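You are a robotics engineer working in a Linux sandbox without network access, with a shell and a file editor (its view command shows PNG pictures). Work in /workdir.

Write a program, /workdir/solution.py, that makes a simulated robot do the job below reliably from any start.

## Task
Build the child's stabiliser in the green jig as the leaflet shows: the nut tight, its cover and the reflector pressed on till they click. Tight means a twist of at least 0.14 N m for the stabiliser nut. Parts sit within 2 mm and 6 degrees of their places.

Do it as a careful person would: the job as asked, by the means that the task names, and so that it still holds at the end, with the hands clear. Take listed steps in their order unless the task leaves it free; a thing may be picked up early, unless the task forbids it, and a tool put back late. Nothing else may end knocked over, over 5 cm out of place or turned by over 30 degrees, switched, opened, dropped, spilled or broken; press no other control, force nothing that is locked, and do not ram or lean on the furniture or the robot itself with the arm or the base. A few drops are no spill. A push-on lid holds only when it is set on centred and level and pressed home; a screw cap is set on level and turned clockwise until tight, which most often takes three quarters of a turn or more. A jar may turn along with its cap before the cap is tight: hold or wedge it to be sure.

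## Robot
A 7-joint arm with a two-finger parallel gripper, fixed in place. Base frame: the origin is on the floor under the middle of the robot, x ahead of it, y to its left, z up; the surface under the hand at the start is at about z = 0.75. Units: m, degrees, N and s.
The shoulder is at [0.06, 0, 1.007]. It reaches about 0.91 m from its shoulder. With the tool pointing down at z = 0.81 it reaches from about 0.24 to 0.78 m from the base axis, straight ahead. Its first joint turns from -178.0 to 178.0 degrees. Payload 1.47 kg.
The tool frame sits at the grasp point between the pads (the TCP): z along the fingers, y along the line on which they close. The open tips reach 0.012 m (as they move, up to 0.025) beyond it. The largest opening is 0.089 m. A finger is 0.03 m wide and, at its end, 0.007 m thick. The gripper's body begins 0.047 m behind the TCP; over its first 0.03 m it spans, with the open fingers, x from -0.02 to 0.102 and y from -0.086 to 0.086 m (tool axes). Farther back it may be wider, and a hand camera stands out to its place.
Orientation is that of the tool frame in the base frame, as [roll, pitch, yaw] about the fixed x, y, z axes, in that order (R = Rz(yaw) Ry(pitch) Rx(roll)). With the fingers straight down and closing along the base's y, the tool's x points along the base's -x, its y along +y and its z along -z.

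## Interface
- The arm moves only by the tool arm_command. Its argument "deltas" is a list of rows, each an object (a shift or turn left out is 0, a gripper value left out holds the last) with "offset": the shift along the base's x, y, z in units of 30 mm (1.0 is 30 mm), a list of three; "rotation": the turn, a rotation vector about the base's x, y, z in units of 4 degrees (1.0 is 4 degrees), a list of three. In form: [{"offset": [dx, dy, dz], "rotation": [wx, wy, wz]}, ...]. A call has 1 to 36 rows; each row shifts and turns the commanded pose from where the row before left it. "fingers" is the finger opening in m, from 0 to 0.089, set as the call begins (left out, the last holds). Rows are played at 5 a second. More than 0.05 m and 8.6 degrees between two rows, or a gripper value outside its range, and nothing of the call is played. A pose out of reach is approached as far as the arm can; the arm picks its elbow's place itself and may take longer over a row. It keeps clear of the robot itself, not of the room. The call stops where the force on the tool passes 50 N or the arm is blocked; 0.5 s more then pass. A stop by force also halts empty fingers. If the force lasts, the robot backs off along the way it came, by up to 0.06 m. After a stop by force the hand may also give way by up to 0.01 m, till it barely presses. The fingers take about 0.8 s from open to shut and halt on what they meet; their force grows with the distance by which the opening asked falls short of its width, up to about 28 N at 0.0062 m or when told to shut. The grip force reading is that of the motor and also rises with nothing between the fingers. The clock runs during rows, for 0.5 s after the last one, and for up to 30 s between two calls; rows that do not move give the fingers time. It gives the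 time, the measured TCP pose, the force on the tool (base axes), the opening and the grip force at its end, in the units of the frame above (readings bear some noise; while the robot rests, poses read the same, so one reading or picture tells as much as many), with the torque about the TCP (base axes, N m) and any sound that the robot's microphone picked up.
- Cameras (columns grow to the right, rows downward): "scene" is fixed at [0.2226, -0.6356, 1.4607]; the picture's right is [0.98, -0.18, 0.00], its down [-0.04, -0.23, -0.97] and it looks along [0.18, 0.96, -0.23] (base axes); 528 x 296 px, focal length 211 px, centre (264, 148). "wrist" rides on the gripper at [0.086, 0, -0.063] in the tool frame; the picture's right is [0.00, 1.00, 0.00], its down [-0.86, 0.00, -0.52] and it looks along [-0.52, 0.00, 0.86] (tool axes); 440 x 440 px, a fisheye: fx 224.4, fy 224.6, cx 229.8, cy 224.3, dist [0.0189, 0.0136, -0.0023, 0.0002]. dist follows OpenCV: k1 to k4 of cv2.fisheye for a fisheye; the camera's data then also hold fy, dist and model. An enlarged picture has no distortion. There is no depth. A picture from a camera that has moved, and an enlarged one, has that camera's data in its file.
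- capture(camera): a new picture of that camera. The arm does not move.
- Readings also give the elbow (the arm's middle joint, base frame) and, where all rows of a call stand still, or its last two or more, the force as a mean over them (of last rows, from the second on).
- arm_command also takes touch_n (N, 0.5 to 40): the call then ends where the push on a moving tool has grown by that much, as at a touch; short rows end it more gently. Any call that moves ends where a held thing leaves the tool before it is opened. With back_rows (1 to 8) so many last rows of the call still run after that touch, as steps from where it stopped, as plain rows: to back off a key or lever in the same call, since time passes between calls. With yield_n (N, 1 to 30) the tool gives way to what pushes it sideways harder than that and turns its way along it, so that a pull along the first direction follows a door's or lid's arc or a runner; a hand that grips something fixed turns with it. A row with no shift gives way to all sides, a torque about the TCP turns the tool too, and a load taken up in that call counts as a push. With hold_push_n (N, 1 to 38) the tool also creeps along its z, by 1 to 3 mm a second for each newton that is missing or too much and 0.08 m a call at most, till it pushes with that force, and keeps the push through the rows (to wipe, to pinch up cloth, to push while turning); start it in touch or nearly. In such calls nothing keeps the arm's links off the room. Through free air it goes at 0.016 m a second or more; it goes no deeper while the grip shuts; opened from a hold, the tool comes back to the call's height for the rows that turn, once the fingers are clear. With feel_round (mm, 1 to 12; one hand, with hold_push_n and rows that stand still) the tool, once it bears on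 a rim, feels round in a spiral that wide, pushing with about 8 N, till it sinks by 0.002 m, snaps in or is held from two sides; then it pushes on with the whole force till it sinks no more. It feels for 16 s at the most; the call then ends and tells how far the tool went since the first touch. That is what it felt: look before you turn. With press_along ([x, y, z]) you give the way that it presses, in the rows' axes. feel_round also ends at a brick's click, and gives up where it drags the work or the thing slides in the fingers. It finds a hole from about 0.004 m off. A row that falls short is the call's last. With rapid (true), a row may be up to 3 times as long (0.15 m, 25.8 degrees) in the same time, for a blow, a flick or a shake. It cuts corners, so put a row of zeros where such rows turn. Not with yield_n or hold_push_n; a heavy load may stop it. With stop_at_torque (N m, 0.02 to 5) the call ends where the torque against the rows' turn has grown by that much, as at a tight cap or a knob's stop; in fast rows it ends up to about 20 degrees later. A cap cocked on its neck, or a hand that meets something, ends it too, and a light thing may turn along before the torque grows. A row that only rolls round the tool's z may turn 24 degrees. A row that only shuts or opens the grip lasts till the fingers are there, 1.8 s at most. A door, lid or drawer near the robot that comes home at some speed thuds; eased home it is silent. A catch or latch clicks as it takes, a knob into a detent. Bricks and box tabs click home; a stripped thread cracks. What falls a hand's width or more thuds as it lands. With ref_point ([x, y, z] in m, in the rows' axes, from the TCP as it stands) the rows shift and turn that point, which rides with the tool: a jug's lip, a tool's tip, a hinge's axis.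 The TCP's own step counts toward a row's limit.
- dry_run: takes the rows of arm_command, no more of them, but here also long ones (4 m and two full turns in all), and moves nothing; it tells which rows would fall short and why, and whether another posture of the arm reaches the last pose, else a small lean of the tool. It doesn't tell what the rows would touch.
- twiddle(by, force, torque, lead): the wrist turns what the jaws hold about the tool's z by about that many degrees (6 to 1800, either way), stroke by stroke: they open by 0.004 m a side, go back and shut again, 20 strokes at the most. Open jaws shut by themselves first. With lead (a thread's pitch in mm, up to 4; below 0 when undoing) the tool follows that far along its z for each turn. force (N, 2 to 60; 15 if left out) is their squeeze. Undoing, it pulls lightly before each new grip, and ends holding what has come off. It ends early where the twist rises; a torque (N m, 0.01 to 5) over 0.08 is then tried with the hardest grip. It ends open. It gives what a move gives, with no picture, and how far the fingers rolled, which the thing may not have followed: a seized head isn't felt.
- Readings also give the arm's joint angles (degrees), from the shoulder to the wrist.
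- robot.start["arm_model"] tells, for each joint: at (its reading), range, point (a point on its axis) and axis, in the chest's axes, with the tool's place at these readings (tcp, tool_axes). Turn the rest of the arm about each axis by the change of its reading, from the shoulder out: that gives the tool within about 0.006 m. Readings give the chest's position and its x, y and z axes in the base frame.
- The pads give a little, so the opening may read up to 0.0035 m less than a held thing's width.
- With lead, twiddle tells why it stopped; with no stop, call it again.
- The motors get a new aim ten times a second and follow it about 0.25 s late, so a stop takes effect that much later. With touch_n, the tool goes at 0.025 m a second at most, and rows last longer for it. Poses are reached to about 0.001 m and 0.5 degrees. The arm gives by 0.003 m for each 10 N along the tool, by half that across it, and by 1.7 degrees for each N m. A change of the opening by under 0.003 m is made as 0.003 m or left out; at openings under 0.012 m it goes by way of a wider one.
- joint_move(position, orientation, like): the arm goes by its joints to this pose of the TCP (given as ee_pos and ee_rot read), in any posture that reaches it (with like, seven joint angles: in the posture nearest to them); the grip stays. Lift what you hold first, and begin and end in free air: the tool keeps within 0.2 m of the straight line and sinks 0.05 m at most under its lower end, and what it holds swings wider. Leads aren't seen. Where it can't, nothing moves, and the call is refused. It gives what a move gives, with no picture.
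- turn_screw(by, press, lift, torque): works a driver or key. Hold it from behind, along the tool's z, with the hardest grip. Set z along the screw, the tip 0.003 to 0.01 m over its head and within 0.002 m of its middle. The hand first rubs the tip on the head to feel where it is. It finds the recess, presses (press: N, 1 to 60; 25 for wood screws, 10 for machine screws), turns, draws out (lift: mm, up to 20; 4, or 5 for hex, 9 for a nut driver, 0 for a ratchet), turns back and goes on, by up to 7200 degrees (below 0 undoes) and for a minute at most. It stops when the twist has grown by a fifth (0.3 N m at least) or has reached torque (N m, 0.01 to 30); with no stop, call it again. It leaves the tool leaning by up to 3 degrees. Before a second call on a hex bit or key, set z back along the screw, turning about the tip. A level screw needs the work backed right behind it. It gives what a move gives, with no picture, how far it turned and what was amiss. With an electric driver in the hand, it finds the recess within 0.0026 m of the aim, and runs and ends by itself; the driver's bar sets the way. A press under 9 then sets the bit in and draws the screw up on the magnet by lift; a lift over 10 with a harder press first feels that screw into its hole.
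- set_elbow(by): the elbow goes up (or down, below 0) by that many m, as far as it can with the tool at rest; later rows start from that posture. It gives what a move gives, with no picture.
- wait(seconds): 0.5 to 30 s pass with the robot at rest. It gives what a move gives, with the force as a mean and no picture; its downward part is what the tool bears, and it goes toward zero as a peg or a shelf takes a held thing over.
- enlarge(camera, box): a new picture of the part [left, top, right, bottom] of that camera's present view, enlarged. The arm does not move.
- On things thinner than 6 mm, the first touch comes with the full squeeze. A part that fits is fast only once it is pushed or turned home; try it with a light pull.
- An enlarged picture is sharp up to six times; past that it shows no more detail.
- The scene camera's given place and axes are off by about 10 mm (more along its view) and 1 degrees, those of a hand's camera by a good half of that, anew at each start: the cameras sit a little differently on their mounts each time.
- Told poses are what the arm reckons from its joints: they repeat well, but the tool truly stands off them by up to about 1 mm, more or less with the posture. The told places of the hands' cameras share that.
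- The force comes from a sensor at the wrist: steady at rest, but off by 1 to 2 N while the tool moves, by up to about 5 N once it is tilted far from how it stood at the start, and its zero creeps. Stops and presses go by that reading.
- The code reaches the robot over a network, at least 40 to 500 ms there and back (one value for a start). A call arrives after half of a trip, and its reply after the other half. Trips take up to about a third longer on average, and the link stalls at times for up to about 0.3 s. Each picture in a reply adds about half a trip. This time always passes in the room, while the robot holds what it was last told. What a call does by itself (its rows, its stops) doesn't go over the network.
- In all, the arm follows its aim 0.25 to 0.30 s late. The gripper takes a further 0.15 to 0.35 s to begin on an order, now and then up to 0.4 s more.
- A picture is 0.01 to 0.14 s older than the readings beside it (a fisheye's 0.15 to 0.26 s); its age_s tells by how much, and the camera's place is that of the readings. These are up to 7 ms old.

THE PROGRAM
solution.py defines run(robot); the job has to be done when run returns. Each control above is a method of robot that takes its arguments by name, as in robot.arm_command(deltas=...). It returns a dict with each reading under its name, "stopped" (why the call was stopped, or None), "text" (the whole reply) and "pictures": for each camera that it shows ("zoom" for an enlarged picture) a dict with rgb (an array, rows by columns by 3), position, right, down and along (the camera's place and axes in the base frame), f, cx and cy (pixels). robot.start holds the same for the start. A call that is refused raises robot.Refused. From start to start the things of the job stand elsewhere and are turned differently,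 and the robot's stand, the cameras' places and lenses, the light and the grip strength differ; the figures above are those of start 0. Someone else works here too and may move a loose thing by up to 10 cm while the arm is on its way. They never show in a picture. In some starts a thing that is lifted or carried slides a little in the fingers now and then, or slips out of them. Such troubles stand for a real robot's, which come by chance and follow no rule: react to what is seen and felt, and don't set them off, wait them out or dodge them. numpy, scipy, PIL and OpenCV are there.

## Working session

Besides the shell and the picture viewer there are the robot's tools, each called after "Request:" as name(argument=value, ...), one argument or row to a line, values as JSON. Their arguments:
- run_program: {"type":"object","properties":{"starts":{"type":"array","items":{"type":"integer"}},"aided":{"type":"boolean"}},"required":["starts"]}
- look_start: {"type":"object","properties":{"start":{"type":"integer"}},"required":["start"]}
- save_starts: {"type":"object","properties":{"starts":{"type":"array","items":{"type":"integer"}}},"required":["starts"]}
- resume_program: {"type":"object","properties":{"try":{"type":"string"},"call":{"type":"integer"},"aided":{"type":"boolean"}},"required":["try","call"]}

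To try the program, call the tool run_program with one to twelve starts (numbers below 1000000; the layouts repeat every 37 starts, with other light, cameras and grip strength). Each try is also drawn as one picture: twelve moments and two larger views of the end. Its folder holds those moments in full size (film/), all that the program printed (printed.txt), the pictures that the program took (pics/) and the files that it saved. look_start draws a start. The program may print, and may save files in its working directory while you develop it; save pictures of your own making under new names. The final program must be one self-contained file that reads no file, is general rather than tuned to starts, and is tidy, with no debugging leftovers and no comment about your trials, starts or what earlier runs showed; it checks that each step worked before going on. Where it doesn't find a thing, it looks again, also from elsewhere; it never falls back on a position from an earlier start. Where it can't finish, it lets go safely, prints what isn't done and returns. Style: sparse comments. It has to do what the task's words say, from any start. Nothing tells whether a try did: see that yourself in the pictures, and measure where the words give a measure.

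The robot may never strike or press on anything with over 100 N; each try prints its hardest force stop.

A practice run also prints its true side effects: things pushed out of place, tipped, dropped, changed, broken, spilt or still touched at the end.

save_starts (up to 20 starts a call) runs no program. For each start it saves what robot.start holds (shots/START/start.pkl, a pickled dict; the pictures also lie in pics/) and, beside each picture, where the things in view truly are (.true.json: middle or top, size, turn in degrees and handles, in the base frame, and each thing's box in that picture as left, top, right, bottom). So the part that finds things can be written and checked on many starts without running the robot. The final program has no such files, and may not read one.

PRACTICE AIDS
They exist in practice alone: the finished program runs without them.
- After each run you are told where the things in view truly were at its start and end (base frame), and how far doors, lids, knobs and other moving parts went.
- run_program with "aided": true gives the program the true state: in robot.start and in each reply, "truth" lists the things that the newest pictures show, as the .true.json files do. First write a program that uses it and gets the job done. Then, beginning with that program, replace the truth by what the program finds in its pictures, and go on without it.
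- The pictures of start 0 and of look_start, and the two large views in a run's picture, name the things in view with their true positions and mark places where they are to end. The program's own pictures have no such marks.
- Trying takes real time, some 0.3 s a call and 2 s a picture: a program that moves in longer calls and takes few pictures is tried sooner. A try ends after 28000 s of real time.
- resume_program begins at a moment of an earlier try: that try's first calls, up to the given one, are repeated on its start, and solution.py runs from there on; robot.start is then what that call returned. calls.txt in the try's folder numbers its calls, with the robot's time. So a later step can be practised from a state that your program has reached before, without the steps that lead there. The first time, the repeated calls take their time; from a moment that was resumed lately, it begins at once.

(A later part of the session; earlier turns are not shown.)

```bash
cd /workdir && cat src/g_job.py
```

```text
# ---------------------------------------------------------------- the job

# Each part's foot is lowered from the entry, where it meets the assembly, to where it stops; it ends at its seat.
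Step = namedtuple("Step", "name kind x entry stop seat")
STEPS = [Step("bolt", BOLT, 0, 18, 12.5, 12.5),
         Step("first washer", WASHER, 0, 77, 21, 18.4),
         Step("bush", BUSH, 0, 77, 21.5, 21.5),
         Step("wheel", WHEEL, 0, 77, 20.9, 20.9),
         Step("second washer", WASHER, 0, 77, 57, 55),
         Step("leg", LEG, 0, 77, 58.5, 58.5),
         Step("third washer", WASHER, 0, 77, 64, 61.5),
         Step("nut", NUT, 0, 77, 73.5, 64.3),
         Step("cover", COVER, 0, 77, 66.5, 64.5),
         Step("reflector", REFLECTOR, REFLECTOR_HOLE, 61.5, 58.5, 56.5)]
TIGHT = 0.2
ATTEMPTS = 14


class Job(Hand):
    def __init__(self, robot):
        super().__init__(robot)
        self.todo = list(STEPS)
        self.placed = None
        self.clicks = self.vain_searches = 0

    def build(self):
        self.persist(self.find_way_about, "finding the jig and the parts", 3)
        while self.todo:
            self.placed, self.clicks, self.vain_searches = None, self.arm.clicks, 0
            self.persist(self.mount, self.todo[0].name, ATTEMPTS)
            self.todo.pop(0)

    def persist(self, action, name, attempts):
        for _ in range(attempts):
            try:
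                return action()
            except (Trouble, self.arm.robot.Refused) as trouble:
                print(f"{name}: {trouble}")
                self.arm.rest()
        raise Lost(f"{name}: too many attempts")

    def wanted(self):
        return [step.kind for step in self.todo]

    def find_way_about(self):
        self.find_jig()
        self.calibrate()
        self.survey(self.wanted())

    def mount(self):
        step = self.todo[0]
        self.free_hand()
        if not self.placed:
            self.check_assembly(step)
        if not self.placed:
            self.find_missing()
            self.clear_way()
            self.fetch(step.kind)
            self.insert(step)
        if step.kind is NUT:
            self.tighten(step)
        if step.kind in (COVER, REFLECTOR):
            self.press_home(step)

    def free_hand(self):
        """Brings the hand up and empty, whatever went wrong before."""
        if self.held and not self.holds():
            self.release()
        if self.clearance(self.arm.tool, self.arm.gap, self.obstacles(), self.load() if self.held else ()) < 10:
            on_axis = norm((self.arm.tool.p - self.jig.p)[:2]) < 70
            self.arm.shift(UP * max(20, self.level + (135 if on_axis else 80) - self.arm.tool.p[2]), step=8)
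        if self.held:
            self.put_down()

    def find_missing(self):
        """Where a search finds nothing or a stand has moved, the whole bench is taken in anew."""
        for _ in range(4):
            kind = next((kind for kind in self.wanted() if self.lacks(kind)), None)
            if kind is None:
                return
            expected, part = self.last_seen.get(kind), self.seek(kind)
            self.vain_searches += part is None
            if self.vain_searches > 2:
                raise Lost(f"the {kind.name} is nowhere to be seen")
            if part is None or self.on_stand(part) and expected is not None and norm(part.middle - expected) > 15:
                self.survey(self.wanted())
        raise Trouble("parts are missing")

    def lacks(self, kind):
        return sum(part.kind is kind for part in self.loose) < self.wanted().count(kind)

    def seat(self, step, height):
        return self.jig * Frame((step.x, 0, height))

    def clear_way(self):
        """Moves aside the parts that the wheel and the leg would cover or hem in."""
        coming = [Part(step.kind, self.seat(step, step.seat)) for step in self.todo if step.kind in (WHEEL, LEG)]
        if len(coming) < 2:
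            return
        points = np.vstack([part.points() for part in coming])
        for part in [part for part in self.loose if part.kind not in (BOLT, BUSH, WHEEL, LEG, self.todo[0].kind)]:
            away = norm((part.middle - self.jig.p)[:2])
            if away < 130 and not self.on_stand(part):
                plan = self.plan_pick(part, points) if away > 62 + part.kind.size else None
                if plan is None or plan.room < 3:
                    self.pick(part)
                    self.put_down()
        self.find_missing()

    def fetch(self, kind):
        """Takes up a part of this kind; one that lies or is hard to get at is first stood up in the open."""
        for _ in range(4):
            parts = [part for part in self.loose if part.kind is kind]
            if self.pick(min(parts, key=lambda part: (self.on_stand(part), norm(part.middle - self.arm.shoulder)))):
                return
            self.put_down()
            self.find_missing()
        raise Trouble(f"the {kind.name} does not stay upright")

    def height(self):
        return (self.arm.tool * self.grip).p[2] - self.level

    def plan_seat(self, step):
        frames = spins(self.seat(step, step.stop), range(0, 360, step.kind.period or 10))
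        seat = self.best_of(frames, (2, step.entry - step.stop + 2, step.entry - step.stop + 20))
        if seat is None:
            raise Trouble(f"the {step.kind.name} needs another grip")
        return seat

    def insert(self, step):
        kind, arm, rise = step.kind, self.arm, step.entry - step.stop
        self.carry(self.plan_seat(step).moved(UP * (rise + 15)))
        self.regauge()
        seat = self.plan_seat(step)
        self.carry(seat.moved(UP * (rise + 15)))
        self.lower(self.tool_for(seat.moved(UP * (rise + 2.5))))
        self.regauge()
        arm.move(self.tool_for(seat.moved(UP * (rise + 2))), step=1.5, touch_n=4)
        deepest = step.stop if kind is WASHER else step.stop - 4
        for feel in (3, 0):
            self.check_grip()
            arm.shift(UP * (deepest - self.height()), step=1.5, touch_n=4)
            self.check_grip()
            if self.height() < step.stop + min(4, 0.6 * rise):
                break
            if not feel:
                raise Trouble(f"the {kind.name} does not go on")
            arm.play(still(8), hold_push_n=8, feel_round=feel, press_along=[0, 0, -1])
        if kind in (COVER, REFLECTOR) and arm.clicks == self.clicks:
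            if self.height() < deepest + 0.7:
                raise Trouble(f"the {kind.name} does not meet its seat")
            arm.shift(-UP * 14, step=1.0, touch_n=30)
        self.release()
        arm.shift(UP * (rise + 30))
        self.confirm(step, [self.camera.close(seat(kind.middle), kind.size * 1.1 + 12)])
        if not self.placed:
            raise Trouble(f"the {kind.name} is not seen on its seat")

    def find_on_axis(self, step, views, top):
        """The part's frame where it sits on its axis, from its seat up to the top height, and the share of it found."""
        kind, post = step.kind, [POST.at(self.jig)]
        frames = spins(self.seat(step, step.seat), range(0, 60, 4) if kind.period == 60 else range(-3, 4) if kind is LEG else (0,))
        shifts = np.array([shift + UP * z for z in np.arange(-2, top - step.seat, 0.3) for shift in grid_of(0.5, 0.5)])
        frame = rank(views, kind.shape, frames, shifts, post)[0]
        return fit(views, kind.shape, frame, (0.5, 0.5, 1, 0.5, 0.5, 1.0 * bool(kind.period)), boxes=post)

    def confirm(self, step, views):
        """Counts the part as placed if the views show it on its seat."""
        frame, support = self.find_on_axis(step, views, step.stop + 3)
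        if support > step.kind.bar and step.seat - 2.5 < frame.p[2] - self.level < step.stop + (4.5 if len(views) == 1 else 3):
            self.placed = Part(step.kind, frame)
            self.built.append(self.placed)

    def check_assembly(self, step):
        """A part that left the fingers over its seat may have fallen into place, or hang on the bolt."""
        kind, seat = step.kind, Part(step.kind, self.seat(step, step.seat))
        if not self.lacks(kind) or kind not in self.last_seen or norm((self.last_seen[kind] - seat.middle)[:2]) > 30:
            return
        self.arm.fingers(OPEN)
        views = self.look_round(seat.middle + UP * (step.entry - step.seat) / 2, kind.size * 1.1 + 40)
        if len(views) < 2:
            raise Trouble("the assembly cannot be looked at")
        self.confirm(step, views)
        if not self.placed:
            leaning = [spun for lean in (0, 6, 12, 20, 30) for spun in spins(seat.frame * Frame((0, 0, 0), turn(0, lean, 0)), range(0, 360, 360 // (lean // 2 + 1)))]
            shifts = np.array([shift + UP * z for z in np.arange(step.stop - step.seat + 2, step.entry - step.seat + 3, 1.0) for shift in grid_of(3, 1)])
            frame = rank(views, kind.shape, leaning, shifts, blur=0.6)[0]
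            frame, support = fit(views, kind.shape, frame, (2, 2, 2, 5, 5, 20 * bool(kind.period)), (1.5, 1.0, 0.5, 0.3))
            if support > kind.bar and frame.p[2] - self.level > step.stop + 1.5:
                self.note(Part(kind, frame, fallen=True))

    def tool_over(self, point, gap, yaws):
        """An upright tool with its fingertips at the point, turned the way that leaves it most room."""
        points = self.obstacles([self.placed])
        tools = [tool_frame(point + UP * tip_depth(gap), yaw) for yaw in yaws]
        tools = [tool for tool in tools if self.arm.reaches(tool) and abs(self.arm.wrist_roll(tool)) < 120]
        if not tools:
            raise Trouble("the hand cannot reach over the assembly")
        return max(tools, key=lambda tool: min(self.clearance(tool.moved(UP * 10), gap + 9, points), 12)
                   - abs(wrap(tool_angles(tool)[0] - self.jig.yaw - 180)) / 40)

    def look_again(self, step):
        """Measures the placed part anew, from where the hand is or else from all round."""
        part = self.placed
        frame, support = self.find_on_axis(step, [self.look_at(part, 14)], step.stop + 4)
        if support < part.kind.bar:
            frame, support = self.find_on_axis(step, self.look_round(part.middle, part.kind.size + 30) or [self.look_at(part)], step.stop + 4)
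        if support < part.kind.bar - 0.1:
            self.unseat()
        part.frame = frame
        return frame.p[2] - self.level

    def unseat(self):
        part, self.placed = self.placed, None
        self.built.remove(part)
        self.last_seen[part.kind] = part.middle
        raise Trouble(f"the {part.kind.name} is not on its seat")

    def tighten(self, step):
        arm, nut = self.arm, self.placed
        for _ in range(6):
            tool = self.tool_over(nut.frame(0, 0, NUT.low), NUT.width, nut.frame.yaw + np.arange(30, 360, 60))
            arm.fingers(NUT.width + 9)
            self.go(tool.moved(UP * 25))
            self.lower(tool)
            stopped = arm.twiddle(by=1800, force=15, torque=TIGHT, lead=1.5)["stopped"] or ""
            height = self.look_again(step)
            if "torque asked" in stopped:
                if height < step.seat + 3.5:
                    return
                self.lower(self.tool_over(nut.frame(0, 0, NUT.low), NUT.width, [tool_angles(arm.tool)[0]]))
                arm.twiddle(by=-180, force=30, lead=-1.5)
                self.look_again(step)
        raise Trouble("the nut is not tight")

    def press_home(self, step):
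        """Presses the part from above with the shut fingers, unless it has clicked and sits home."""
        arm, part = self.arm, self.placed
        if arm.clicks > self.clicks and part.frame.p[2] - self.level < step.seat + 1.5:
            return
        tool = self.tool_over(part.frame(0, 0, part.kind.body[:, 2].max()), 0, self.jig.yaw + np.arange(0, 360, 30))
        self.go(tool.moved(UP * 25))
        arm.fingers(0)
        self.lower(tool.moved(-UP * 5))
        if arm.tool.p[2] > tool.p[2] + 4:
            self.unseat()
        arm.shift(-UP * 18, step=1.0, touch_n=34)
        arm.shift(UP * 35)
        arm.fingers(part.kind.width + 9)
        if self.look_again(step) > step.seat + (2 if arm.clicks > self.clicks else 0.8):
            raise Trouble(f"the {part.kind.name} did not click home")

    def stand_clear(self):
        """Lets go of anything still held, on whatever is under it, and lifts the hand away."""
        arm = self.arm
        arm.rest()
        if self.held:
            arm.shift(UP * min(-1, self.level + 20 - arm.tool.p[2]), step=4, touch_n=3)
            self.release()
        arm.move(arm.pulled_in(arm.tool.moved(UP * max(20, self.level + 220 - arm.tool.p[2]))), step=15)


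def run(robot):
    job = Job(robot)
    try:
        job.build()
        print("The stabiliser is built.")
    except (Lost, robot.Refused) as reason:
        print(f"Not done: {', '.join(step.name for step in job.todo)} ({reason})")
    job.stand_clear()
```

```bash
cd /workdir && sed -n 200,256p src/c_units.py; echo ------; cat dev.py; echo -----; cat chaos.py; echo -----; cat gen.py; echo ----; cat lg.sh mo.py off.py sub.py
```

```text
    probe, headings, origin = (UP * 4, range(0, 360, 4), (-50, 0, 0)) if kind is LEG else (points[0], (0,), (0, 0, 0))
    hints = [sight.read(stuff, spots + probe) for sight in sights]
    near = spots[sum(shade * seen for shade, seen in hints) > 0.3 * sum(seen for _, seen in hints) + 0.1][:30000]
    found = []
    for heading in headings if len(near) else ():
        scores, sure = np.moveaxis([sight.likeness(MARKS[kind], near, turn(0, 0, heading)) for sight in sights], 1, 0)
        score = (scores * sure).sum(0) / np.maximum(sure.sum(0), 1)
        for _ in range(5):
            best = score.argmax()
            if score[best] > 0.15:
                found.append((score[best], upright(near[best], heading) * Frame(origin)))
            score[norm(near - near[best]) < 15] = 0
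    return sorted(found, key=lambda find: -find[0])


def blobs(sight, kind, known, level):
    """The places, at about that level, of patches that may be the part."""
    view = sight.view
    patches = cv2.morphologyEx((sight.evidence(kind, known) > 0.5).astype(np.uint8), cv2.MORPH_OPEN, np.ones((3, 3)))
    _, _, stats, middles = cv2.connectedComponentsWithStats(cv2.morphologyEx(patches, cv2.MORPH_CLOSE, np.ones((5, 5))))
    for (_, _, wide, high, area), way in zip(stats[1:], view.ray(middles[1:])):
        point = view.eye.p + way * (level - view.eye.p[2]) / way[2]
        scale = view.scale(point)
        if area / scale ** 2 > 5 * kind.size and max(wide, high) / scale < 2.7 * kind.size + 4:
            yield point


def attitudes(kind):
    """The turns in which a part may have come to lie."""
    if kind is LEG:
        return np.array([turn(0, 0, yaw) @ turn(0, pitch, 0) @ turn(roll, 0, 0)
                         for yaw, pitch, roll in product(range(0, 360, 5), range(-28, 29, 7), (0, 18, -18, 90, -90, 180))])
    lowest = 0.5 if kind is WHEEL else -0.3 if kind is BOLT else -0.1 if kind.two_way else -1
    leans = np.degrees(np.arccos(np.linspace(1, lowest, int(min(0.75 * kind.size ** 2, 600) * (1 - lowest)))))
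    return np.array([turn(0, 0, 137.5 * k) @ turn(0, lean, 0) @ turn(0, 0, roll)
                     for k, lean in enumerate(leans) for roll in range(0, 60, 20 if kind is NUT else 60)])


def rough_poses(shade, kind, guess, level):
    """For each patch of space near the guess that looks like the part in all views, the frames that fill it best."""
    step, reach = 1.2 + kind.size / 30, kind.size + 22
    corner = vec(*guess[:2] - reach - 2 * kind.size, level - 2 * kind.size)
    shape = ((vec(*guess[:2] + reach + 2 * kind.size, level + 120 + 2 * kind.size) - corner) / step).astype(int)
    cells = corner + step * np.indices(shape).reshape(3, -1).T
    inside = (np.abs(cells - vec(*guess[:2], level + 60)) < (reach + kind.size, reach + kind.size, 64)).all(1)
    volume = np.full(len(cells), -1, np.float32)
    volume[inside] = np.concatenate([shade(chunk) for chunk in np.array_split(cells[inside], 40)])
    cells = cells[(volume > 0.55) & (norm((cells - guess)[:, :2]) < reach) & (cells[:, 2] > level)]
    strides, centre, turns = (shape[1] * shape[2], shape[2], 1), kind.body.mean(0), attitudes(kind)
    bodies = np.round((kind.body[::len(kind.body) // 60 + 1] - centre) @ turns.transpose(0, 2, 1) / step).astype(int) @ strides
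    for _ in range(3):
        if len(cells) < 10:
            return
        crowd = cKDTree(cells).query_ball_point(cells, min(kind.size, 12), return_length=True)
        middle = cells[np.argmax(crowd * np.exp(-(2 * norm((cells - guess)[:, :2]) / reach) ** 2))]
        for _ in range(6):
            middle = cells[norm(cells - middle) < 1.3 * kind.size].mean(0)
------

import pickle,time
np.set_printoptions(precision=1,suppress=True,linewidth=190)
_log=open('log.txt','w')
def log(*a): print(*a,file=_log,flush=True)
_fit=fit; _n=[0]
def _draw(view,pts,img):
    for p in view.project(pts):
        if np.isfinite(p).all() and abs(p).max()<5000: cv2.circle(img,(int(round(p[0]*8)),int(round(p[1]*8))),6,(255,0,0),-1,cv2.LINE_AA,3)
def dump(v): return dict(rgb=v.rgb,told=(v.told.p,v.told.R),eye=(v.eye.p,v.eye.R),tool=(v.tool.p,v.tool.R),gap=v.gap,focal=v.focal,centre=v.centre,dist=v.dist)
import sys
def fit(views,shape,frame,*a,**k):
    F,s=_fit(views,shape,frame,*a,**k)
    if shape not in (jig_shape,sheet_shape,socket_shape) and sys._getframe(1).f_code.co_name!='<genexpr>':
        v=views[-1]; img=v.rgb.copy(); _draw(v,F(v.outline(shape,F)[::2,:3]),img); _n[0]+=1
        who=sys._getframe(1).f_code.co_name
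        cv2.imwrite(f'o{_n[0]:03d}_{shape.__self__.name}_{who}_{int(s*100)}.jpg',img[...,::-1])
        pickle.dump((dump(v),(frame.p,frame.R),(F.p,F.R)),open(f'v{_n[0]:03d}.pkl','wb'))
        log(f'     o{_n[0]:03d} {who} {shape.__self__.name} {s:.2f}',JOB[0].jig.local(F.p),f'lean {F.lean:.0f} moved',JOB[0].arm.tool.R.T@(F.p-frame.p))
    return F,s
JOB=[None]
def _extra(r):
    known=('time','ee_pos','ee_rot','wrist_force','mean force','ft_torque','finger_gap','grasp_force','joint angles','elbow','chest position','chest axes','text','pictures','truth','stopped','stops so far')
    return {k:v for k,v in r.items() if k not in known and 'joints allow' not in k and 'stopped in' not in k}
_play=Arm.play
def play(s,steps,**k):
    ok=_play(s,steps,**k); j=JOB[0]
    if j and j.jig and ('touch_n' in k or 'feel_round' in k) and (not ok or 'feel_round' in k or k['touch_n']>10):
        log('      push',k.get('touch_n','feel'),'foot' if j.held else 'tip',j.jig.local((s.tool*j.grip).p if j.held else s.tool(0,0,tip_depth(s.gap))),'F',s.force,'gap',round(s.gap,1))
    return ok
Arm.play=play
_read=Arm.read
def read(s,r):
    x=_extra(r); st=r.get('stopped') or ''
    if hasattr(s,'reply') and (x or (st and 'changed by as much' not in st)): log('      reply',r['time'],st[:110],str(x).replace('out of reach, approached as far as the arm can','OOR')[:90],np.round(r['joint angles']) if 'reach' in str(x) else '')
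    return _read(s,r)
Arm.read=read
def _plain(x):
    if isinstance(x,Kind): return ('K',x.name)
    if isinstance(x,Step): return ('S',x.name)
    if isinstance(x,(Frame,Box,Part,Arm,Camera,Job,View)): return ('O',type(x).__name__,{k:_plain(v) for k,v in vars(x).items() if k not in ('robot','reply','smooth') and not (k=='arm' and isinstance(x,Camera))})
    if isinstance(x,list): return [_plain(v) for v in x]
    if isinstance(x,dict): return ('D',[(_plain(k),_plain(v)) for k,v in x.items()])
    return x
_k=[0]
def snap(s):
    _k[0]+=1; pickle.dump(_plain(s),open(f's{_k[0]}.pkl','wb')); return f's{_k[0]}'
def _wrap(cls,name,after=None):
    f=getattr(cls,name)
    def g(s,*a,**k):
        JOB[0]=s; t=time.process_time()
        if not after: log(f'[{s.arm.reply["time"]:.0f}s] {name}',*[getattr(x,'name',None) or x.kind.name for x in a])
        try: r=f(s,*a,**k)
        except (Trouble,Lost) as e: log('  TROUBLE in',name,e,snap(s) if not hasattr(e,'s') else ''); e.s=1; raise
        if after: log(f'  {name} cpu {time.process_time()-t:.1f}',after(s,r,*a))
        return r
    setattr(cls,name,g)
for _m in ('insert','pick','put_down','seek','press_home','drag'): _wrap(Job,_m)
_wrap(Job,'plan_drag',lambda s,r,*a:r and (np.round(tool_angles(r[0])),s.jig.R.T@r[1]))
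_wrap(Job,'calibrate',lambda s,r:(s.jig.p,round(s.jig.yaw,1)))
_wrap(Job,'survey',lambda s,r,*a:' '.join(p.kind.name[:4]+str(s.jig.local(p.frame.p).round().astype(int).tolist()).replace(' ','')+(f'^{p.frame.lean:.0f}' if p.frame.lean>1 else '') for p in s.loose)+f' clutter {len(s.clutter)} bulk {len(s.bulk)}')
_wrap(Job,'plan_pick',lambda s,r,p,*a:p.kind.name+' '+(f'angles {np.round(tool_angles(r[0]))} gap {r[1]} room {r[2]:.1f}{" ROUGH"*r[3]} pad {r[0].local(p.frame(p.kind.grip))}' if r else 'None'))
_sight=Finder.map_bench
def map_bench(s,sights):
    pickle.dump(dict(views=[dump(x.view) for x in sights],jig=(s.jig.p,s.jig.R),leaflet=(s.leaflet.p,s.leaflet.R),tint=s.bench_tint,built=[(p.kind.name,p.frame.p,p.frame.R) for p in s.built]),open(f'survey{_n[0]}.pkl','wb'))
    return _sight(s,sights)
Finder.map_bench=map_bench
NAMES={'stabiliser axle bolt':'bolt','stabiliser washer':'washer','brass wheel bush':'bush','pink stabiliser wheel':'wheel','white stabiliser leg':'leg','stabiliser nut':'nut','black nut cover':'cover','round orange reflector':'reflector'}
TRUTH=[[]]
_init=Arm.__init__
def _arm_init(s,robot):
    en=robot.enlarge
    def enlarge(**k):
        r=en(**k); TRUTH[0]=r.get('truth') or []; return r
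    robot.enlarge=enlarge; _init(s,robot)
Arm.__init__=_arm_init
def _true(s,part):
    t=[x for x in TRUTH[0] if NAMES.get(x['name'])==part.kind.name]
    if not t: return ''
    x=min(t,key=lambda x:norm(vec(*x['centre'])*1e3-part.middle))
    return f"true-est {vec(*x['centre'])*1e3-part.middle} tilt {x['tilt']} est {part.frame.lean:.0f}"
_wrap(Job,'measure',lambda s,r,p:_true(s,p))
_wrap(Job,'regauge',lambda s,r,*a:_true(s,s.held)+f' gap {s.arm.gap:.1f}')

_fp=find_pose
def find_pose(sights,kind,guess,known,boxes,floor):
    F,sup=_fp(sights,kind,guess,known,boxes,floor); j=JOB[0]; level=j.level; _n[0]+=1; ims=[]
    for x in sights:
        img=x.view.rgb.copy()
        if F: _draw(x.view,F(x.view.outline(kind.outline,F)[::2,:3]),img)
        ims.append(img)
    cv2.imwrite(f'o{_n[0]:03d}_{kind.name}_locate_{int(sup*100)}.jpg',np.hstack(ims)[...,::-1])
    pickle.dump(dict(views=[dump(x.view) for x in sights],kind=kind.name,guess=guess,known=known,boxes=[(b.span,b.frame.p,b.frame.R) for b in boxes],level=level,tint=j.bench_tint,truth=TRUTH[0]),open(f'l{_n[0]:03d}.pkl','wb'))
    log(f'     o{_n[0]:03d} LOCATE {kind.name} guess',j.jig.local(guess),f'{sup:.2f}',*((j.jig.local(F(kind.middle)),_true(j,Part(kind,F)) or f'lean {F.lean:.0f}') if F else ()))
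    return F,sup
_wrap(Job,'plan_rest',lambda s,r:f'{s.jig.local(r.p)} lean {r.lean:.0f} tool {np.round(tool_angles(s.tool_for(r)))}')
_sc=Job.stand_clear
def stand_clear(s):
    _sc(s)
    if s.jig:
        try:
            s.arm.fingers(OPEN); s.go(s.viewpoint(s.jig(30,0,60),150,s.jig.R@vec(0,-95,0))); cv2.imwrite('end.jpg',s.camera.close(s.jig(40,0,55),110).rgb[...,::-1])
            log('END',s.arm.clicks,*[f"{NAMES[x['name']]}{s.jig.local(vec(*x['centre'])*1e3).round(1).tolist()}" for x in TRUTH[0] if x['name'] in NAMES])
        except Trouble: pass
Job.stand_clear=stand_clear

_tg=Arm.tangled
def tangled(s):
    t=_tg(s); d=s.joints[4:]-s.wrist_angles(s.tool)
    if t or abs(d[2])>25: log('      POSTURE',t,s.joints.round(),s.wrist_angles(s.tool).round())
    return t
Arm.tangled=tangled

_re=Arm.raise_elbow
def raise_elbow(s):
    r=s.reply; _re(s)
    if s.reply is not r: log('      ELBOW',r['elbow'],s.reply['elbow'],np.round(r['joint angles']),s.joints.round(),'dt %.1f'%(s.reply['time']-r['time']),'moved',vec(*s.reply['ee_pos'])*1e3-vec(*r['ee_pos'])*1e3)
Arm.raise_elbow=raise_elbow
-----

SALT=1; CHANCE=0.45; MOST=5
_go=Site.go; _rng=[None]; _dropped=[]
def go(s,goal,load=()):
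    arm=s.arm
    if _rng[0] is None: _rng[0]=np.random.default_rng(int(abs(s.jig.p[:2]).sum())//5*5+SALT)
    if load and norm(goal.p-arm.tool.p)>40 and len(_dropped)<MOST and s.held.kind not in _dropped and _rng[0].random()<CHANCE:
        way=s.route(goal,load); k=int(_rng[0].integers(0,len(way))); _dropped.append(s.held.kind)
        if k: arm.follow(way[:k])
        rest=way[k:k+3]; a=arm.aim
        log('  CHAOS drop',s.held.kind.name,s.jig.local((arm.tool*s.grip).p).round())
        arm.play([(q.p-p.p,turn_of(q.R@p.R.T)) for p,q in zip([a]+rest,rest)]+still(3),fingers=(arm.gap+7)/1000)
        arm.fingers(0); raise Trouble("chaos")
    return _go(s,goal,load)
Site.go=go
-----

def run(robot):
    job=Job(robot); JOB[0]=job; arm=job.arm
    job.persist(job.find_way_about,"x",3)
    rng=np.random.default_rng(int(abs(job.jig.p[:2]).sum())+1)
    k=int(rng.choice([0,1,3,4,5,5]))
    try:
        for _ in range(k):
            job.placed,job.clicks=None,arm.clicks
            job.persist(job.mount,job.todo[0].name,2); job.todo.pop(0)
    except Lost: return
    n=0
    order=[p for p in job.loose]; rng.shuffle(order)
    for part in order:
        kind=part.kind
        try:
            job.free_hand()
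            if part not in job.loose: continue
            job.pick(part)
            step=[s for s in STEPS if s.kind is kind][-1]
            goal=job.tool_for(job.plan_seat(step).moved(UP*(step.entry-step.stop+15))) if kind is not REFLECTOR or k>5 else job.tool_for(job.plan_seat(step).moved(UP*40))
            way=job.route(goal,job.load()); j=int(rng.integers(0,len(way)))
            if j: arm.follow(way[:j])
            arm.shift(UP*rng.uniform(1,35))
            up=arm.aim.p[2]-way[max(j-1,0)].p[2]
            rest=[p.moved(UP*max(up,0)) for p in way[j:j+3]]; a=arm.aim
            at=(arm.tool*job.grip)(kind.middle)
            log('  DROP',kind.name,job.jig.local(at).round())
            arm.play([(q.p-p.p,turn_of(q.R@p.R.T)) for p,q in zip([a]+rest,rest)]+still(3),fingers=(arm.gap+7)/1000)
            job.release(); arm.rest(); arm.shift(UP*40); arm.fingers(OPEN)
            wide=job.look_from(at*(1,1,0)+UP*job.level,330,upright((0,0,0),rng.uniform(0,360))(70,0,0),175)
            others=[p.middle for p in job.loose+job.built if p.kind is kind]+[vec(*c) for c in DONE]
            t=[x for x in TRUTH[0] if NAMES.get(x['name'])==kind.name and all(norm(vec(*x['centre'])*1e3-o)>7 for o in others)]
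            if not t or wide is None: log('  not seen'); continue
            x=min(t,key=lambda x:norm(vec(*x['centre'])*1e3-at)); c=vec(*x['centre'])*1e3
            spot=wide.eye.p+(c-wide.eye.p)*(job.level+8-wide.eye.p[2])/(c[2]-wide.eye.p[2])+np.r_[rng.normal(0,kind.size/5,2),0]
            spot=job.on_ground(spot); job.looks+=1
            asides=[upright((0,0,0),job.jig.yaw+120*i+50*job.looks)(70,0,0) for i in range(3)]
            views=[v for v in (job.look_from(spot+UP*10,150+1.5*kind.size,a,kind.size*1.2+30) for a in asides) if v]
            t=[y for y in TRUTH[0] if y['name']==x['name'] and norm(vec(*y['centre'])*1e3-c)<15]
            x=t[0] if t else x
            n+=1; pickle.dump(dict(views=[dump(v) for v in views],wide=dump(wide),kind=kind.name,guess=spot,truth=x,job=_plain(job)),open(f'd{n:02d}.pkl','wb'))
            log('  LIES',kind.name,job.jig.local(c).round(),'tilt',x['tilt'],'elbow',arm.reply['elbow'])
            lo,hi=x['foot_top_z']; DONE.append(c)
            fake=Kind(kind.name,kind.stuffs,None,0,0,(0,0,0),0,[(min(kind.size,60),0,(hi-lo)*1e3)])
            job.loose.append(Part(fake,upright((c[0],c[1],lo*1e3))))
        except (Trouble,Lost) as e:
            log('  skip',kind.name,e); arm.rest()
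            if job.held and not job.holds(): job.release()
    job.stand_clear()
DONE=[]
_pl=_plain
def _plain(x):
    if isinstance(x,Kind) and x.from_above is None: return ('F',x.name,x.drums)
    return _pl(x)
----
#!/bin/bash
grep -vE "^     o[0-9]+ (pinpoint|measure|regauge) .* (0\.[6-9][0-9]|1\.00) |regauge cpu|measure cpu|pick (bolt|washer|bush|wheel|leg|nut|cover|refl)|reply [0-9.]+ +\{'hardest|survey cpu|calibrate cpu" runs/$1/log.txt | sed 's/  */ /g; s/\[ /[/g; s/ \]/]/g' | cut -c1-${2:-130}
import sys,glob,cv2,numpy as np
from PIL import Image
run=sys.argv[1]; size=int(sys.argv[2]); ims=[]
for n in sys.argv[3:]:
    r=run
    if ':' in n: r,n=n.split(':')
    f=glob.glob(f'/workdir/runs/{r}/o{int(n):03d}_*.jpg')[0] if n.isdigit() else f'/workdir/runs/{r}/{n}.jpg'
    im=np.array(Image.open(f))
    for k in range(im.shape[1]//im.shape[0]):
        t=cv2.resize(im[:,k*im.shape[0]:(k+1)*im.shape[0]],(size,size),interpolation=cv2.INTER_AREA); cv2.putText(t,n,(3,14),0,0.5,(0,255,255),1); ims.append(t)
c=min(len(ims),1320//size); o=np.zeros((size*((len(ims)+c-1)//c),size*c,3),np.uint8)
for k,i in enumerate(ims): o[k//c*size:k//c*size+size,k%c*size:k%c*size+size]=i
Image.fromarray(o).save('/workdir/pics/a.png')
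import pickle,glob,sys,time
for f in sorted(glob.glob('/workdir/src/*.py')): exec(compile(open(f).read(),f,'exec'))
np.set_printoptions(precision=2,suppress=True,linewidth=170)
from PIL import Image
def mk(d):
    v=View.__new__(View)
    v.rgb=d['rgb']; v.smooth=cv2.GaussianBlur(v.rgb.astype(np.float32),(0,0),0.8)
    v.told=Frame(*d['told']); v.eye=Frame(*d['eye']); v.tool=Frame(*d['tool']); v.gap=d['gap']; v.focal=d['focal']; v.centre=d['centre']; v.dist=d['dist']
    return v
def load(run):
    L=pickle.load(open(f'/workdir/runs/{run}/log.pkl','rb'))
    L['cal']=[mk(d) for d in L['cal']]
    L['views']=[(mk(a),mk(b)) for a,b in L['views']]
    L['jig']=Frame(*L['jig']); L['leaflet']=Frame(*L['leaflet'])
    return L
RUNS=['009_start0']+[f'010_start{k}' for k in (1,2,4,7,8,9,12,13,16,18)]
def draw(view,pts,img=None,k=2,col=(255,0,0),r=1):
    if img is None: img=cv2.resize(view.rgb,None,fx=k,fy=k,interpolation=cv2.INTER_CUBIC)
    for p in (view.project(pts)+0.5)*k-0.5:
        if np.isfinite(p).all() and abs(p).max()<5000: cv2.circle(img,(int(round(p[0]*8)),int(round(p[1]*8))),r*6,col,-1,cv2.LINE_AA,3)
    return img
def sheet(ims,cols,size=None,out='/workdir/pics/a.png'):
    if size: ims=[cv2.resize(i,(size,int(size*i.shape[0]/i.shape[1])),interpolation=cv2.INTER_AREA if size<i.shape[1] else cv2.INTER_CUBIC) for i in ims]
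    h=max(i.shape[0] for i in ims); w=max(i.shape[1] for i in ims)
    o=np.zeros((h*((len(ims)+cols-1)//cols),w*cols,3),np.uint8)
    for k,i in enumerate(ims): o[k//cols*h:k//cols*h+i.shape[0],k%cols*w:k%cols*w+i.shape[1]]=i
    Image.fromarray(o).save(out)
import json
def pic(path,E=Frame((0,0,0)),gap=88):
    d=json.load(open(path+'.json')); d=dict(d); d['rgb']=np.array(Image.open(path+'.png').convert('RGB'))
    return d
NAMES={'stabiliser axle bolt':BOLT,'stabiliser washer':WASHER,'brass wheel bush':BUSH,'pink stabiliser wheel':WHEEL,'white stabiliser leg':LEG,'stabiliser nut':NUT,'black nut cover':COVER,'round orange reflector':REFLECTOR}
def truth(L):
    o=[]
    for x in L['truth']:
        if x['name'] in NAMES:
            k=NAMES[x['name']]; F=upright((x['centre'][0]*1e3,x['centre'][1]*1e3,x['foot_top_z'][0]*1e3),x['yaw'])
            o.append(Part(k,F*Frame((-76,0,0)) if k is LEG else F))
    return o
def screens(L): return [SHEET.at(L['leaflet']*SHEET_SLOPE),POST.at(L['jig'])]
def survey(run,k):
    d=pickle.load(open(f'/workdir/runs/{run}/survey{k}.pkl','rb')); d['views']=[mk(v) for v in d['views']]; d['jig']=Frame(*d['jig']); d['leaflet']=Frame(*d['leaflet']); return d
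def crop(v,p,r,size=300):
    x,y=v.project(p); h=r*v.scale(p); k=size/2/h
    return cv2.warpAffine(v.rgb,np.array([[k,0,size/2-k*x],[0,k,size/2-k*y]]),(size,size),flags=cv2.INTER_CUBIC)

def unsnap(run,k):
    def un(x):
        if isinstance(x,list): return [un(v) for v in x]
        if isinstance(x,tuple) and x and isinstance(x[0],str):
            if x[0]=='K': return globals()[x[1].upper()]
            if x[0]=='S': return [s for s in STEPS if s.name==x[1]][0]
            if x[0]=='D': return {un(a):un(b) for a,b in x[1]}
            if x[0]=='O':
                o=object.__new__(globals()[x[1]]); vars(o).update({k:un(v) for k,v in x[2].items()}); return o
        return x
    s=un(pickle.load(open(f'/workdir/runs/{run}/s{k}.pkl','rb'))); s.camera.arm=s.arm; return s
def sub(p,*pairs):
    s=open(p).read()
    for a,b in pairs:
        assert s.count(a)==1,(p,a,s.count(a))
        s=s.replace(a,b)
    open(p,'w').write(s)
```

Request:
run_program(
  starts=[6,16,0,7,8,9],
  aided=true,
)

```text
start 6: the program ran to its end; ended at 788 s after 300 calls; force stops 0; side effects: none; picture: runs/034_start6/film.png
truly, at the start (base frame, m): stabiliser axle bolt middle [0.606, -0.261, 0.782], turned 149.0 degrees; stabiliser washer middle [0.198, -0.604, 0.771], turned -132.0 degrees; brass wheel bush middle [0.479, -0.402, 0.767], turned -105.0 degrees; pink stabiliser wheel middle [0.7, -0.353, 0.766], turned -78.0 degrees; stabiliser washer middle [0.168, -0.638, 0.771], turned -132.0 degrees; white stabiliser leg middle [0.213, -0.714, 0.79], turned -137.0 degrees; stabiliser washer middle [0.138, -0.671, 0.771], turned -132.0 degrees; stabiliser nut middle [0.293, -0.507, 0.754], turned -4.0 degrees; black nut cover middle [0.373, -0.565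, 0.759], turned 36.0 degrees; round orange reflector middle [0.237, -0.547, 0.757], turned -101.0 degrees
truly, at the end (base frame, m): pink stabiliser wheel middle [0.417, -0.459, 0.788], turned -66.0 degrees; white stabiliser leg middle [0.363, -0.514, 0.828], turned -135.0 degrees; stabiliser washer middle [0.417, -0.46, 0.813], turned -90.0 degrees; black nut cover middle [0.417, -0.46, 0.824], turned -29.0 degrees; round orange reflector middle [0.387, -0.49, 0.814], turned -85.0 degrees; washer peg board middle [0.168, -0.638, 0.762], turned -132.0 degrees; stabiliser leaflet middle [0.5, -0.627, 0.883], turned -135.0 degrees; leg rest middle [0.217, -0.709, 0.778], turned -137.0 degrees; reflector rest middle [0.255, -0.778, 0.756], turned -135.0 degrees
The stabiliser is built.

start 16: the program ran to its end; ended at 1061 s after 491 calls; force stops 0; side effects: stab washer on the floor; picture: runs/034_start16/film.png
truly, at the start (base frame, m): stabiliser axle bolt middle [0.554, 0.299, 0.782], turned -103.0 degrees; stabiliser washer middle [0.619, 0.256, 0.771], turned -55.0 degrees; brass wheel bush middle [0.492, 0.314, 0.767], turned -13.0 degrees; pink stabiliser wheel middle [0.367, 0.803, 0.766], turned -9.0 degrees; stabiliser washer middle [0.644, 0.219, 0.771], turned -55.0 degrees; white stabiliser leg middle [0.669, 0.306, 0.79], turned -48.0 degrees; stabiliser washer middle [0.67, 0.182, 0.771], turned -55.0 degrees; stabiliser nut middle [0.38, 0.536, 0.754], turned 172.0 degrees; black nut cover middle [0.439, 0.416, 0.759], turned -142.0 degrees
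truly, at the end (base frame, m): stabiliser axle bolt middle [0.46, 0.487, 0.794], turned -45.0 degrees; pink stabiliser wheel middle [0.459, 0.488, 0.788], turned 6.0 degrees; white stabiliser leg middle [0.514, 0.433, 0.828], turned -45.0 degrees; stabiliser washer middle [0.459, 0.487, 0.806], turned -3.0 degrees; stabiliser nut middle [0.38, 0.536, 0.754], turned 172.0 degrees; black nut cover middle [0.32, 0.577, 0.759], turned -83.0 degrees; stabiliser leaflet middle [0.631, 0.56, 0.883], turned -44.0 degrees; leg rest middle [0.665, 0.311, 0.778], turned -48.0 degrees; washer peg board middle [0.645, 0.218, 0.762], turned -55.0 degrees; reflector rest middle [0.778, 0.325, 0.756], turned -45.0 degrees
first washer: the move ended early
first washer: the washer is not where it seemed to be
third washer: the washer is not where it seemed to be
third washer: the washer is not where it seemed to be
third washer: the washer is not where it seemed to be
Not done: third washer, nut, cover, reflector (the washer is nowhere to be seen)

start 0: the program ran to its end; ended at 2195 s after 864 calls; force stops 0; side effects: none; picture: runs/034_start0/film.png
truly, at the start (base frame, m): stabiliser axle bolt middle [0.354, 0.504, 0.782], turned -68.0 degrees; brass wheel bush middle [0.424, 0.278, 0.767], turned -174.0 degrees; pink stabiliser wheel middle [0.371, 0.655, 0.766], turned -114.0 degrees; white stabiliser leg middle [0.699, 0.15, 0.79], turned -46.0 degrees; stabiliser nut middle [0.267, 0.482, 0.754], turned 152.0 degrees; black nut cover middle [0.393, 0.458, 0.759], turned -144.0 degrees; round orange reflector middle [0.473, 0.3, 0.765], turned 63.0 degrees; stabiliser leaflet middle [0.625, 0.425, 0.883], turned -44.0 degrees
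truly, at the end (base frame, m): stabiliser axle bolt middle [0.46, 0.346, 0.794], turned -45.0 degrees; brass wheel bush middle [0.46, 0.346, 0.788], turned -153.0 degrees; pink stabiliser wheel middle [0.46, 0.346, 0.788], turned -99.0 degrees; stabiliser washer middle [0.472, 0.371, 0.786], turned -19.0 degrees; white stabiliser leg middle [0.699, 0.15, 0.79], turned -46.0 degrees; stabiliser washer middle [0.64, 0.072, 0.771], turned -44.0 degrees; stabiliser nut middle [0.267, 0.482, 0.754], turned 152.0 degrees; black nut cover middle [0.393, 0.458, 0.759], turned -144.0 degrees; round orange reflector middle [0.359, 0.397, 0.757], turned 93.0 degrees; washer peg board middle [0.608, 0.104, 0.762], turned -44.0 degrees; stabiliser leaflet middle [0.625, 0.425, 0.883], turned -44.0 degrees; leg rest middle [0.695, 0.154, 0.778], turned -46.0 degrees; reflector rest middle [0.778, 0.184, 0.756], turned -45.0 degrees
second washer: the washer is not in the fingers
second washer: the fingers cannot close on the washer where it lay
second washer: the fingers cannot close on the washer where it lay
second washer: the fingers cannot close on the washer where it lay
second washer: the fingers cannot close on the washer where it lay
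second washer: the fingers cannot close on the washer where it lay
second washer: the fingers cannot close on the washer where it lay
second washer: the washer is not in the fingers
second washer: the fingers cannot close on the washer where it lay
second washer: the fingers cannot close on the washer where it lay
second washer: the washer is not where it seemed to be
second washer: the fingers cannot close on the washer where it lay
second washer: the fingers cannot close on the washer where it lay
second washer: the washer is not where it seemed to be
Not done: second washer, leg, third washer, nut, cover, reflector (second washer: too many attempts)

start 7: the program ran to its end; ended at 741 s after 296 calls; force stops 0; side effects: none; picture: runs/034_start7/film.png
truly, at the start (base frame, m): stabiliser axle bolt middle [0.473, 0.285, 0.782], turned -65.0 degrees; stabiliser washer middle [0.576, 0.21, 0.771], turned -37.0 degrees; brass wheel bush middle [0.431, 0.325, 0.767], turned -60.0 degrees; pink stabiliser wheel middle [0.225, 0.644, 0.766], turned -155.0 degrees; stabiliser washer middle [0.612, 0.183, 0.771], turned -37.0 degrees; white stabiliser leg middle [0.707, 0.205, 0.79], turned -49.0 degrees; stabiliser washer middle [0.648, 0.156, 0.771], turned -37.0 degrees; stabiliser nut middle [0.343, 0.517, 0.754], turned 164.0 degrees; black nut cover middle [0.395, 0.533, 0.759], turned 15.0 degrees; round orange reflector middle [0.52, 0.342, 0.765], turned 111.0 degrees; washer peg board middle [0.612, 0.183, 0.762], turned -37.0 degrees
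truly, at the end (base frame, m): pink stabiliser wheel middle [0.46, 0.417, 0.788], turned -162.0 degrees; stabiliser washer middle [0.459, 0.417, 0.807], turned -11.0 degrees; white stabiliser leg middle [0.514, 0.363, 0.828], turned -45.0 degrees; stabiliser washer middle [0.46, 0.417, 0.813], turned 27.0 degrees; black nut cover middle [0.46, 0.417, 0.824], turned 90.0 degrees; round orange reflector middle [0.49, 0.387, 0.814], turned 126.0 degrees; washer peg board middle [0.612, 0.183, 0.762], turned -37.0 degrees; stabiliser leaflet middle [0.634, 0.486, 0.883], turned -44.0 degrees; leg rest middle [0.703, 0.209, 0.778], turned -49.0 degrees; reflector rest middle [0.778, 0.254, 0.756], turned -45.0 degrees
The stabiliser is built.

start 8: the program ran to its end; ended at 723 s after 283 calls; force stops 0; side effects: none; picture: runs/034_start8/film.png
truly, at the start (base frame, m): stabiliser axle bolt middle [0.368, 0.407, 0.782], turned 62.0 degrees; stabiliser washer middle [0.54, 0.261, 0.771], turned -33.0 degrees; brass wheel bush middle [0.279, 0.534, 0.767], turned 43.0 degrees; pink stabiliser wheel middle [0.338, 0.775, 0.766], turned -13.0 degrees; stabiliser washer middle [0.578, 0.237, 0.771], turned -33.0 degrees; white stabiliser leg middle [0.665, 0.265, 0.79], turned -49.0 degrees; stabiliser washer middle [0.616, 0.212, 0.771], turned -33.0 degrees; stabiliser nut middle [0.441, 0.342, 0.754], turned 160.0 degrees; black nut cover middle [0.391, 0.533, 0.759], turned 167.0 degrees; round orange reflector middle [0.706, 0.312, 0.757], turned 74.0 degrees; washer peg board middle [0.578, 0.237, 0.762], turned -33.0 degrees
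truly, at the end (base frame, m): pink stabiliser wheel middle [0.424, 0.452, 0.788], turned 25.0 degrees; stabiliser washer middle [0.425, 0.452, 0.807], turned -17.0 degrees; white stabiliser leg middle [0.478, 0.398, 0.828], turned -45.0 degrees; stabiliser washer middle [0.425, 0.452, 0.813], turned 28.0 degrees; black nut cover middle [0.424, 0.452, 0.824], turned -178.0 degrees; round orange reflector middle [0.455, 0.423, 0.814], turned -23.0 degrees; washer peg board middle [0.578, 0.237, 0.762], turned -33.0 degrees; stabiliser leaflet middle [0.592, 0.535, 0.883], turned -45.0 degrees; leg rest middle [0.661, 0.269, 0.778], turned -49.0 degrees; reflector rest middle [0.743, 0.29, 0.756], turned -45.0 degrees
The stabiliser is built.

start 9: the program ran to its end; ended at 911 s after 355 calls; force stops 0; side effects: none; picture: runs/034_start9/film.png
truly, at the start (base frame, m): stabiliser axle bolt middle [0.291, 0.756, 0.782], turned 48.0 degrees; stabiliser washer middle [0.376, 0.258, 0.771], turned -37.0 degrees; brass wheel bush middle [0.205, 0.535, 0.767], turned 127.0 degrees; pink stabiliser wheel middle [0.09, 0.636, 0.766], turned -61.0 degrees; stabiliser washer middle [0.412, 0.231, 0.771], turned -37.0 degrees; white stabiliser leg middle [0.499, 0.267, 0.79], turned -45.0 degrees; stabiliser washer middle [0.448, 0.204, 0.771], turned -37.0 degrees; stabiliser nut middle [0.244, 0.723, 0.754], turned 144.0 degrees; black nut cover middle [0.132, 0.49, 0.759], turned 134.0 degrees; round orange reflector middle [0.613, 0.207, 0.757], turned -177.0 degrees
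truly, at the end (base frame, m): pink stabiliser wheel middle [0.283, 0.453, 0.788], turned -80.0 degrees; stabiliser washer middle [0.283, 0.452, 0.807], turned -38.0 degrees; white stabiliser leg middle [0.337, 0.398, 0.828], turned -45.0 degrees; stabiliser washer middle [0.283, 0.452, 0.813], turned 9.0 degrees; black nut cover middle [0.283, 0.452, 0.824], turned 128.0 degrees; round orange reflector middle [0.313, 0.423, 0.814], turned -162.0 degrees; stabiliser leaflet middle [0.448, 0.515, 0.883], turned -46.0 degrees; washer peg board middle [0.412, 0.231, 0.762], turned -37.0 degrees; leg rest middle [0.495, 0.271, 0.778], turned -45.0 degrees; reflector rest middle [0.601, 0.29, 0.756], turned -45.0 degrees; hand brush middle [0.707, 0.212, 0.789], turned 50.0 degrees
bolt: the move ended early
nut: there is no free way for the hand
nut: there is no free way for the hand
The stabiliser is built.
```

```bash
cd /workdir && ./lg.sh 034_start16 150 | head -120
```

```text
 plan_pick cpu 0.1 nut angles [150. 0.] gap 31 room 8.0 pad [0. 0. 21.1]
 plan_pick cpu 0.3 cover angles [70. 0.] gap 40 room 8.0 pad [0. 0. 17.9]
[123s] put_down
 plan_rest cpu 0.1 [-162. -35. 0.] lean 0 tool [130. 0.]
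 push 3 foot [-162.3 -35. -0.9] F [-0.1 -0.2 0.4] gap 25.5
 plan_pick cpu 0.2 bolt angles [67. 0.] gap 24 room 8.0 pad [0. 0. 10.9]
[155s] insert bolt
 push 4 foot [-0.6 0.9 12.2] F [-0.2 -0.3 0.1] gap 10.0
 o013 find_on_axis bolt 0.86 [0.1 0.5 12.5] lean 0 moved [-0.1 -0.2 0.4]
 plan_pick cpu 0.1 nut angles [150. 0.] gap 31 room 8.0 pad [0. 0. 21.1]
 plan_pick cpu 0.2 washer angles [90. 0.] gap 39 room 7.7 pad [0. 0. 20.4]
[195s] insert first washer
 reply 198.2 stopped in row 7: the held thing left the tool; the commanded pose is now the measured one {} 
 TROUBLE in insert the move ended early s1
 reply 199.3 {'heard': 'thud, thud, thud'} 
[202s] seek washer
 o019 LOCATE washer guess [159.9 23.1 8.] 0.33 [157.8 28.9 14.6] true-est [52.6 -177.7 6.2] tilt 0 est 74
 POSTURE False [71. 44. -73. 96. 46. 44. -6.] [-21. 35. 38.]
 POSTURE False [51. 62. -66. 56. 52. 58. 3.] [-15. 48. 31.]
 plan_pick cpu 0.1 nut angles [150. 0.] gap 31 room 8.0 pad [0. 0. 21.1]
 o020 measure washer 0.32 [155.5 25.7 14.2] lean 74 moved [-0.1 -0. 0.]
 TROUBLE in measure the washer is not where it seemed to be s2
 TROUBLE in pick the washer is not where it seemed to be 
[292s] seek washer
 POSTURE False [68. 32. -38. 113. -15. 26. 72.] [-50. 34. 100.]
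 o021 LOCATE washer guess [318.8 19.5 0.] 0.00
 plan_pick cpu 0.2 nut angles [150. 0.] gap 31 room 8.0 pad [0. 0. 21.1]
 plan_pick cpu 0.2 washer angles [90. 0.] gap 39 room 7.7 pad [0. 0. 20.4]
[445s] insert first washer
 o029 find_on_axis washer 0.79 [-0. -0.5 19.6] lean 0 moved [0. 0.2 -0.2]
 plan_pick cpu 0.1 nut angles [150. 0.] gap 31 room 8.0 pad [0. 0. 21.1]
 plan_pick cpu 0.1 bush angles [100. 0.] gap 29 room 8.0 pad [0. 0. 11.]
[493s] insert bush
 push 4 foot [-0.3 0.3 21.6] F [-0.4 -0.1 0.] gap 14.4
 o037 find_on_axis bush 0.78 [0.3 -0.4 22.1] lean 0 moved [0. -0. -0.2]
 plan_pick cpu 0.1 nut angles [150. 0.] gap 31 room 8.0 pad [0. 0. 21.1]
 plan_pick cpu 0.1 wheel angles [90. 45.] gap 44 room 8.0 pad [-9. -0. 20.8]
[538s] insert wheel
 push 4 foot [-0.3 0.2 20.7] F [0.4 -0.5 0.9] gap 29.6
 o045 find_on_axis wheel 0.87 [-0.3 0. 20.5] lean 1 moved [1.4 -0.1 -0.9]
 POSTURE False [-16. 47. 66. 110. -0. 29. -70.] [64. 47. -116.]
 plan_pick cpu 0.2 washer angles [80. 0.] gap 39 room 7.7 pad [0. 0. 20.4]
[594s] insert second washer
 o053 find_on_axis washer 0.80 [-0.4 -0.6 56.] lean 0 moved [0.4 0.1 -0.6]
 plan_pick cpu 0.1 leg angles [133. 0.] gap 40 room 5.1 pad [0. 0. 15.9]
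[642s] insert leg
 push 4 foot [-0. 0.2 57.8] F [0.3 0.2 0.7] gap 25.9
 o061 find_on_axis leg 0.90 [0.4 -0. 59.3] lean 1 moved [0.3 -0. -1.6]
 o062 measure washer 0.11 [203.6 19.2 20.] lean 0 moved [-0. 0. 0.]
 TROUBLE in measure the washer is not where it seemed to be s3
 TROUBLE in pick the washer is not where it seemed to be 
[672s] seek washer
 o063 LOCATE washer guess [160. -25.2 8.] 0.00
 o064 LOCATE washer guess [97.2 -128.2 0.] 0.00
 POSTURE False [-69. -62. 112. 80. 27. 65. 76.] [-33. 67. 112.]
 reply 724.7 {'OOR': 'row 1'} [-94. -41. 155. 81. -16. 63. 100.]
 ELBOW [0.011, 0.2672, 1.1279] [0.0981, 0.226, 1.1971] [-69. -62. 112. 80. 27. 65. 76.] [-94. -41. 155. 81. -16. 63. 100.] dt 1.9 moved [0.4 0.2 0.4]
 o065 LOCATE washer guess [12.5 26.8 41.5] 0.00
 POSTURE False [-49. -18. 110. 132. -20. 28. 77.] [-50. 36. 104.]
 o066 LOCATE washer guess [13.6 -32.4 41.5] 0.00
 POSTURE False [-118. -28. 123. 103. 24. 34. 4.] [-19. 33. 34.]
 o067 measure washer 0.14 [6.8 45.7 20.] lean 0 moved [-0.1 0. -0.]
 o068 measure washer 0.19 [9.3 43.9 41.5] lean 0 moved [0.1 -0. 0.]
 TROUBLE in measure the washer is not where it seemed to be s4
 TROUBLE in pick the washer is not where it seemed to be 
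[831s] seek washer
 POSTURE False [-85. -36. 131. 104. 33. 41. -3.] [-8. 35. 24.]
 POSTURE False [-49. -16. 102. 120. 10. 28. 16.] [-25. 30. 43.]
 POSTURE False [-71. -54. 108. 74. 21. 76. 74.] [-30. 79. 105.]
 POSTURE False [-72. -62. 113. 77. 27. 67. 77.] [-33. 68. 111.]
 o069 LOCATE washer guess [14.6 23.9 41.5] 0.00
 POSTURE False [-47. -22. 109. 131. -13. 27. 72.] [-49. 37. 104.]
 o070 LOCATE washer guess [13.1 -32.5 41.5] 0.00
 POSTURE False [-65. -35. 122. 116. -0. 46. 98.] [-37. 54. 127.]
 o071 LOCATE washer guess [105.6 -124.9 0.] 0.00
 POSTURE False [-114. -49. 121. 75. 42. 48. -0.] [-16. 41. 31.]
 o072 measure washer 0.20 [-3.5 41. 20.] lean 0 moved [-0.2 -0. -0.]
 o073 measure washer 0.25 [-11.1 39.6 41.6] lean 0 moved [0.2 0. 0.]
 TROUBLE in measure the washer is not where it seemed to be s5
 TROUBLE in pick the washer is not where it seemed to be 
[970s] seek washer
END 0 bolt[0.3, -0.7, 43.8] washer[126.7, -144.4, -749.2] bush[-0.4, 0.0, 37.8] wheel[-1.1, -0.7, 37.8] washer[0.3, -0.7, 19.8] leg[76.7, -0.8, 77.8] 
```

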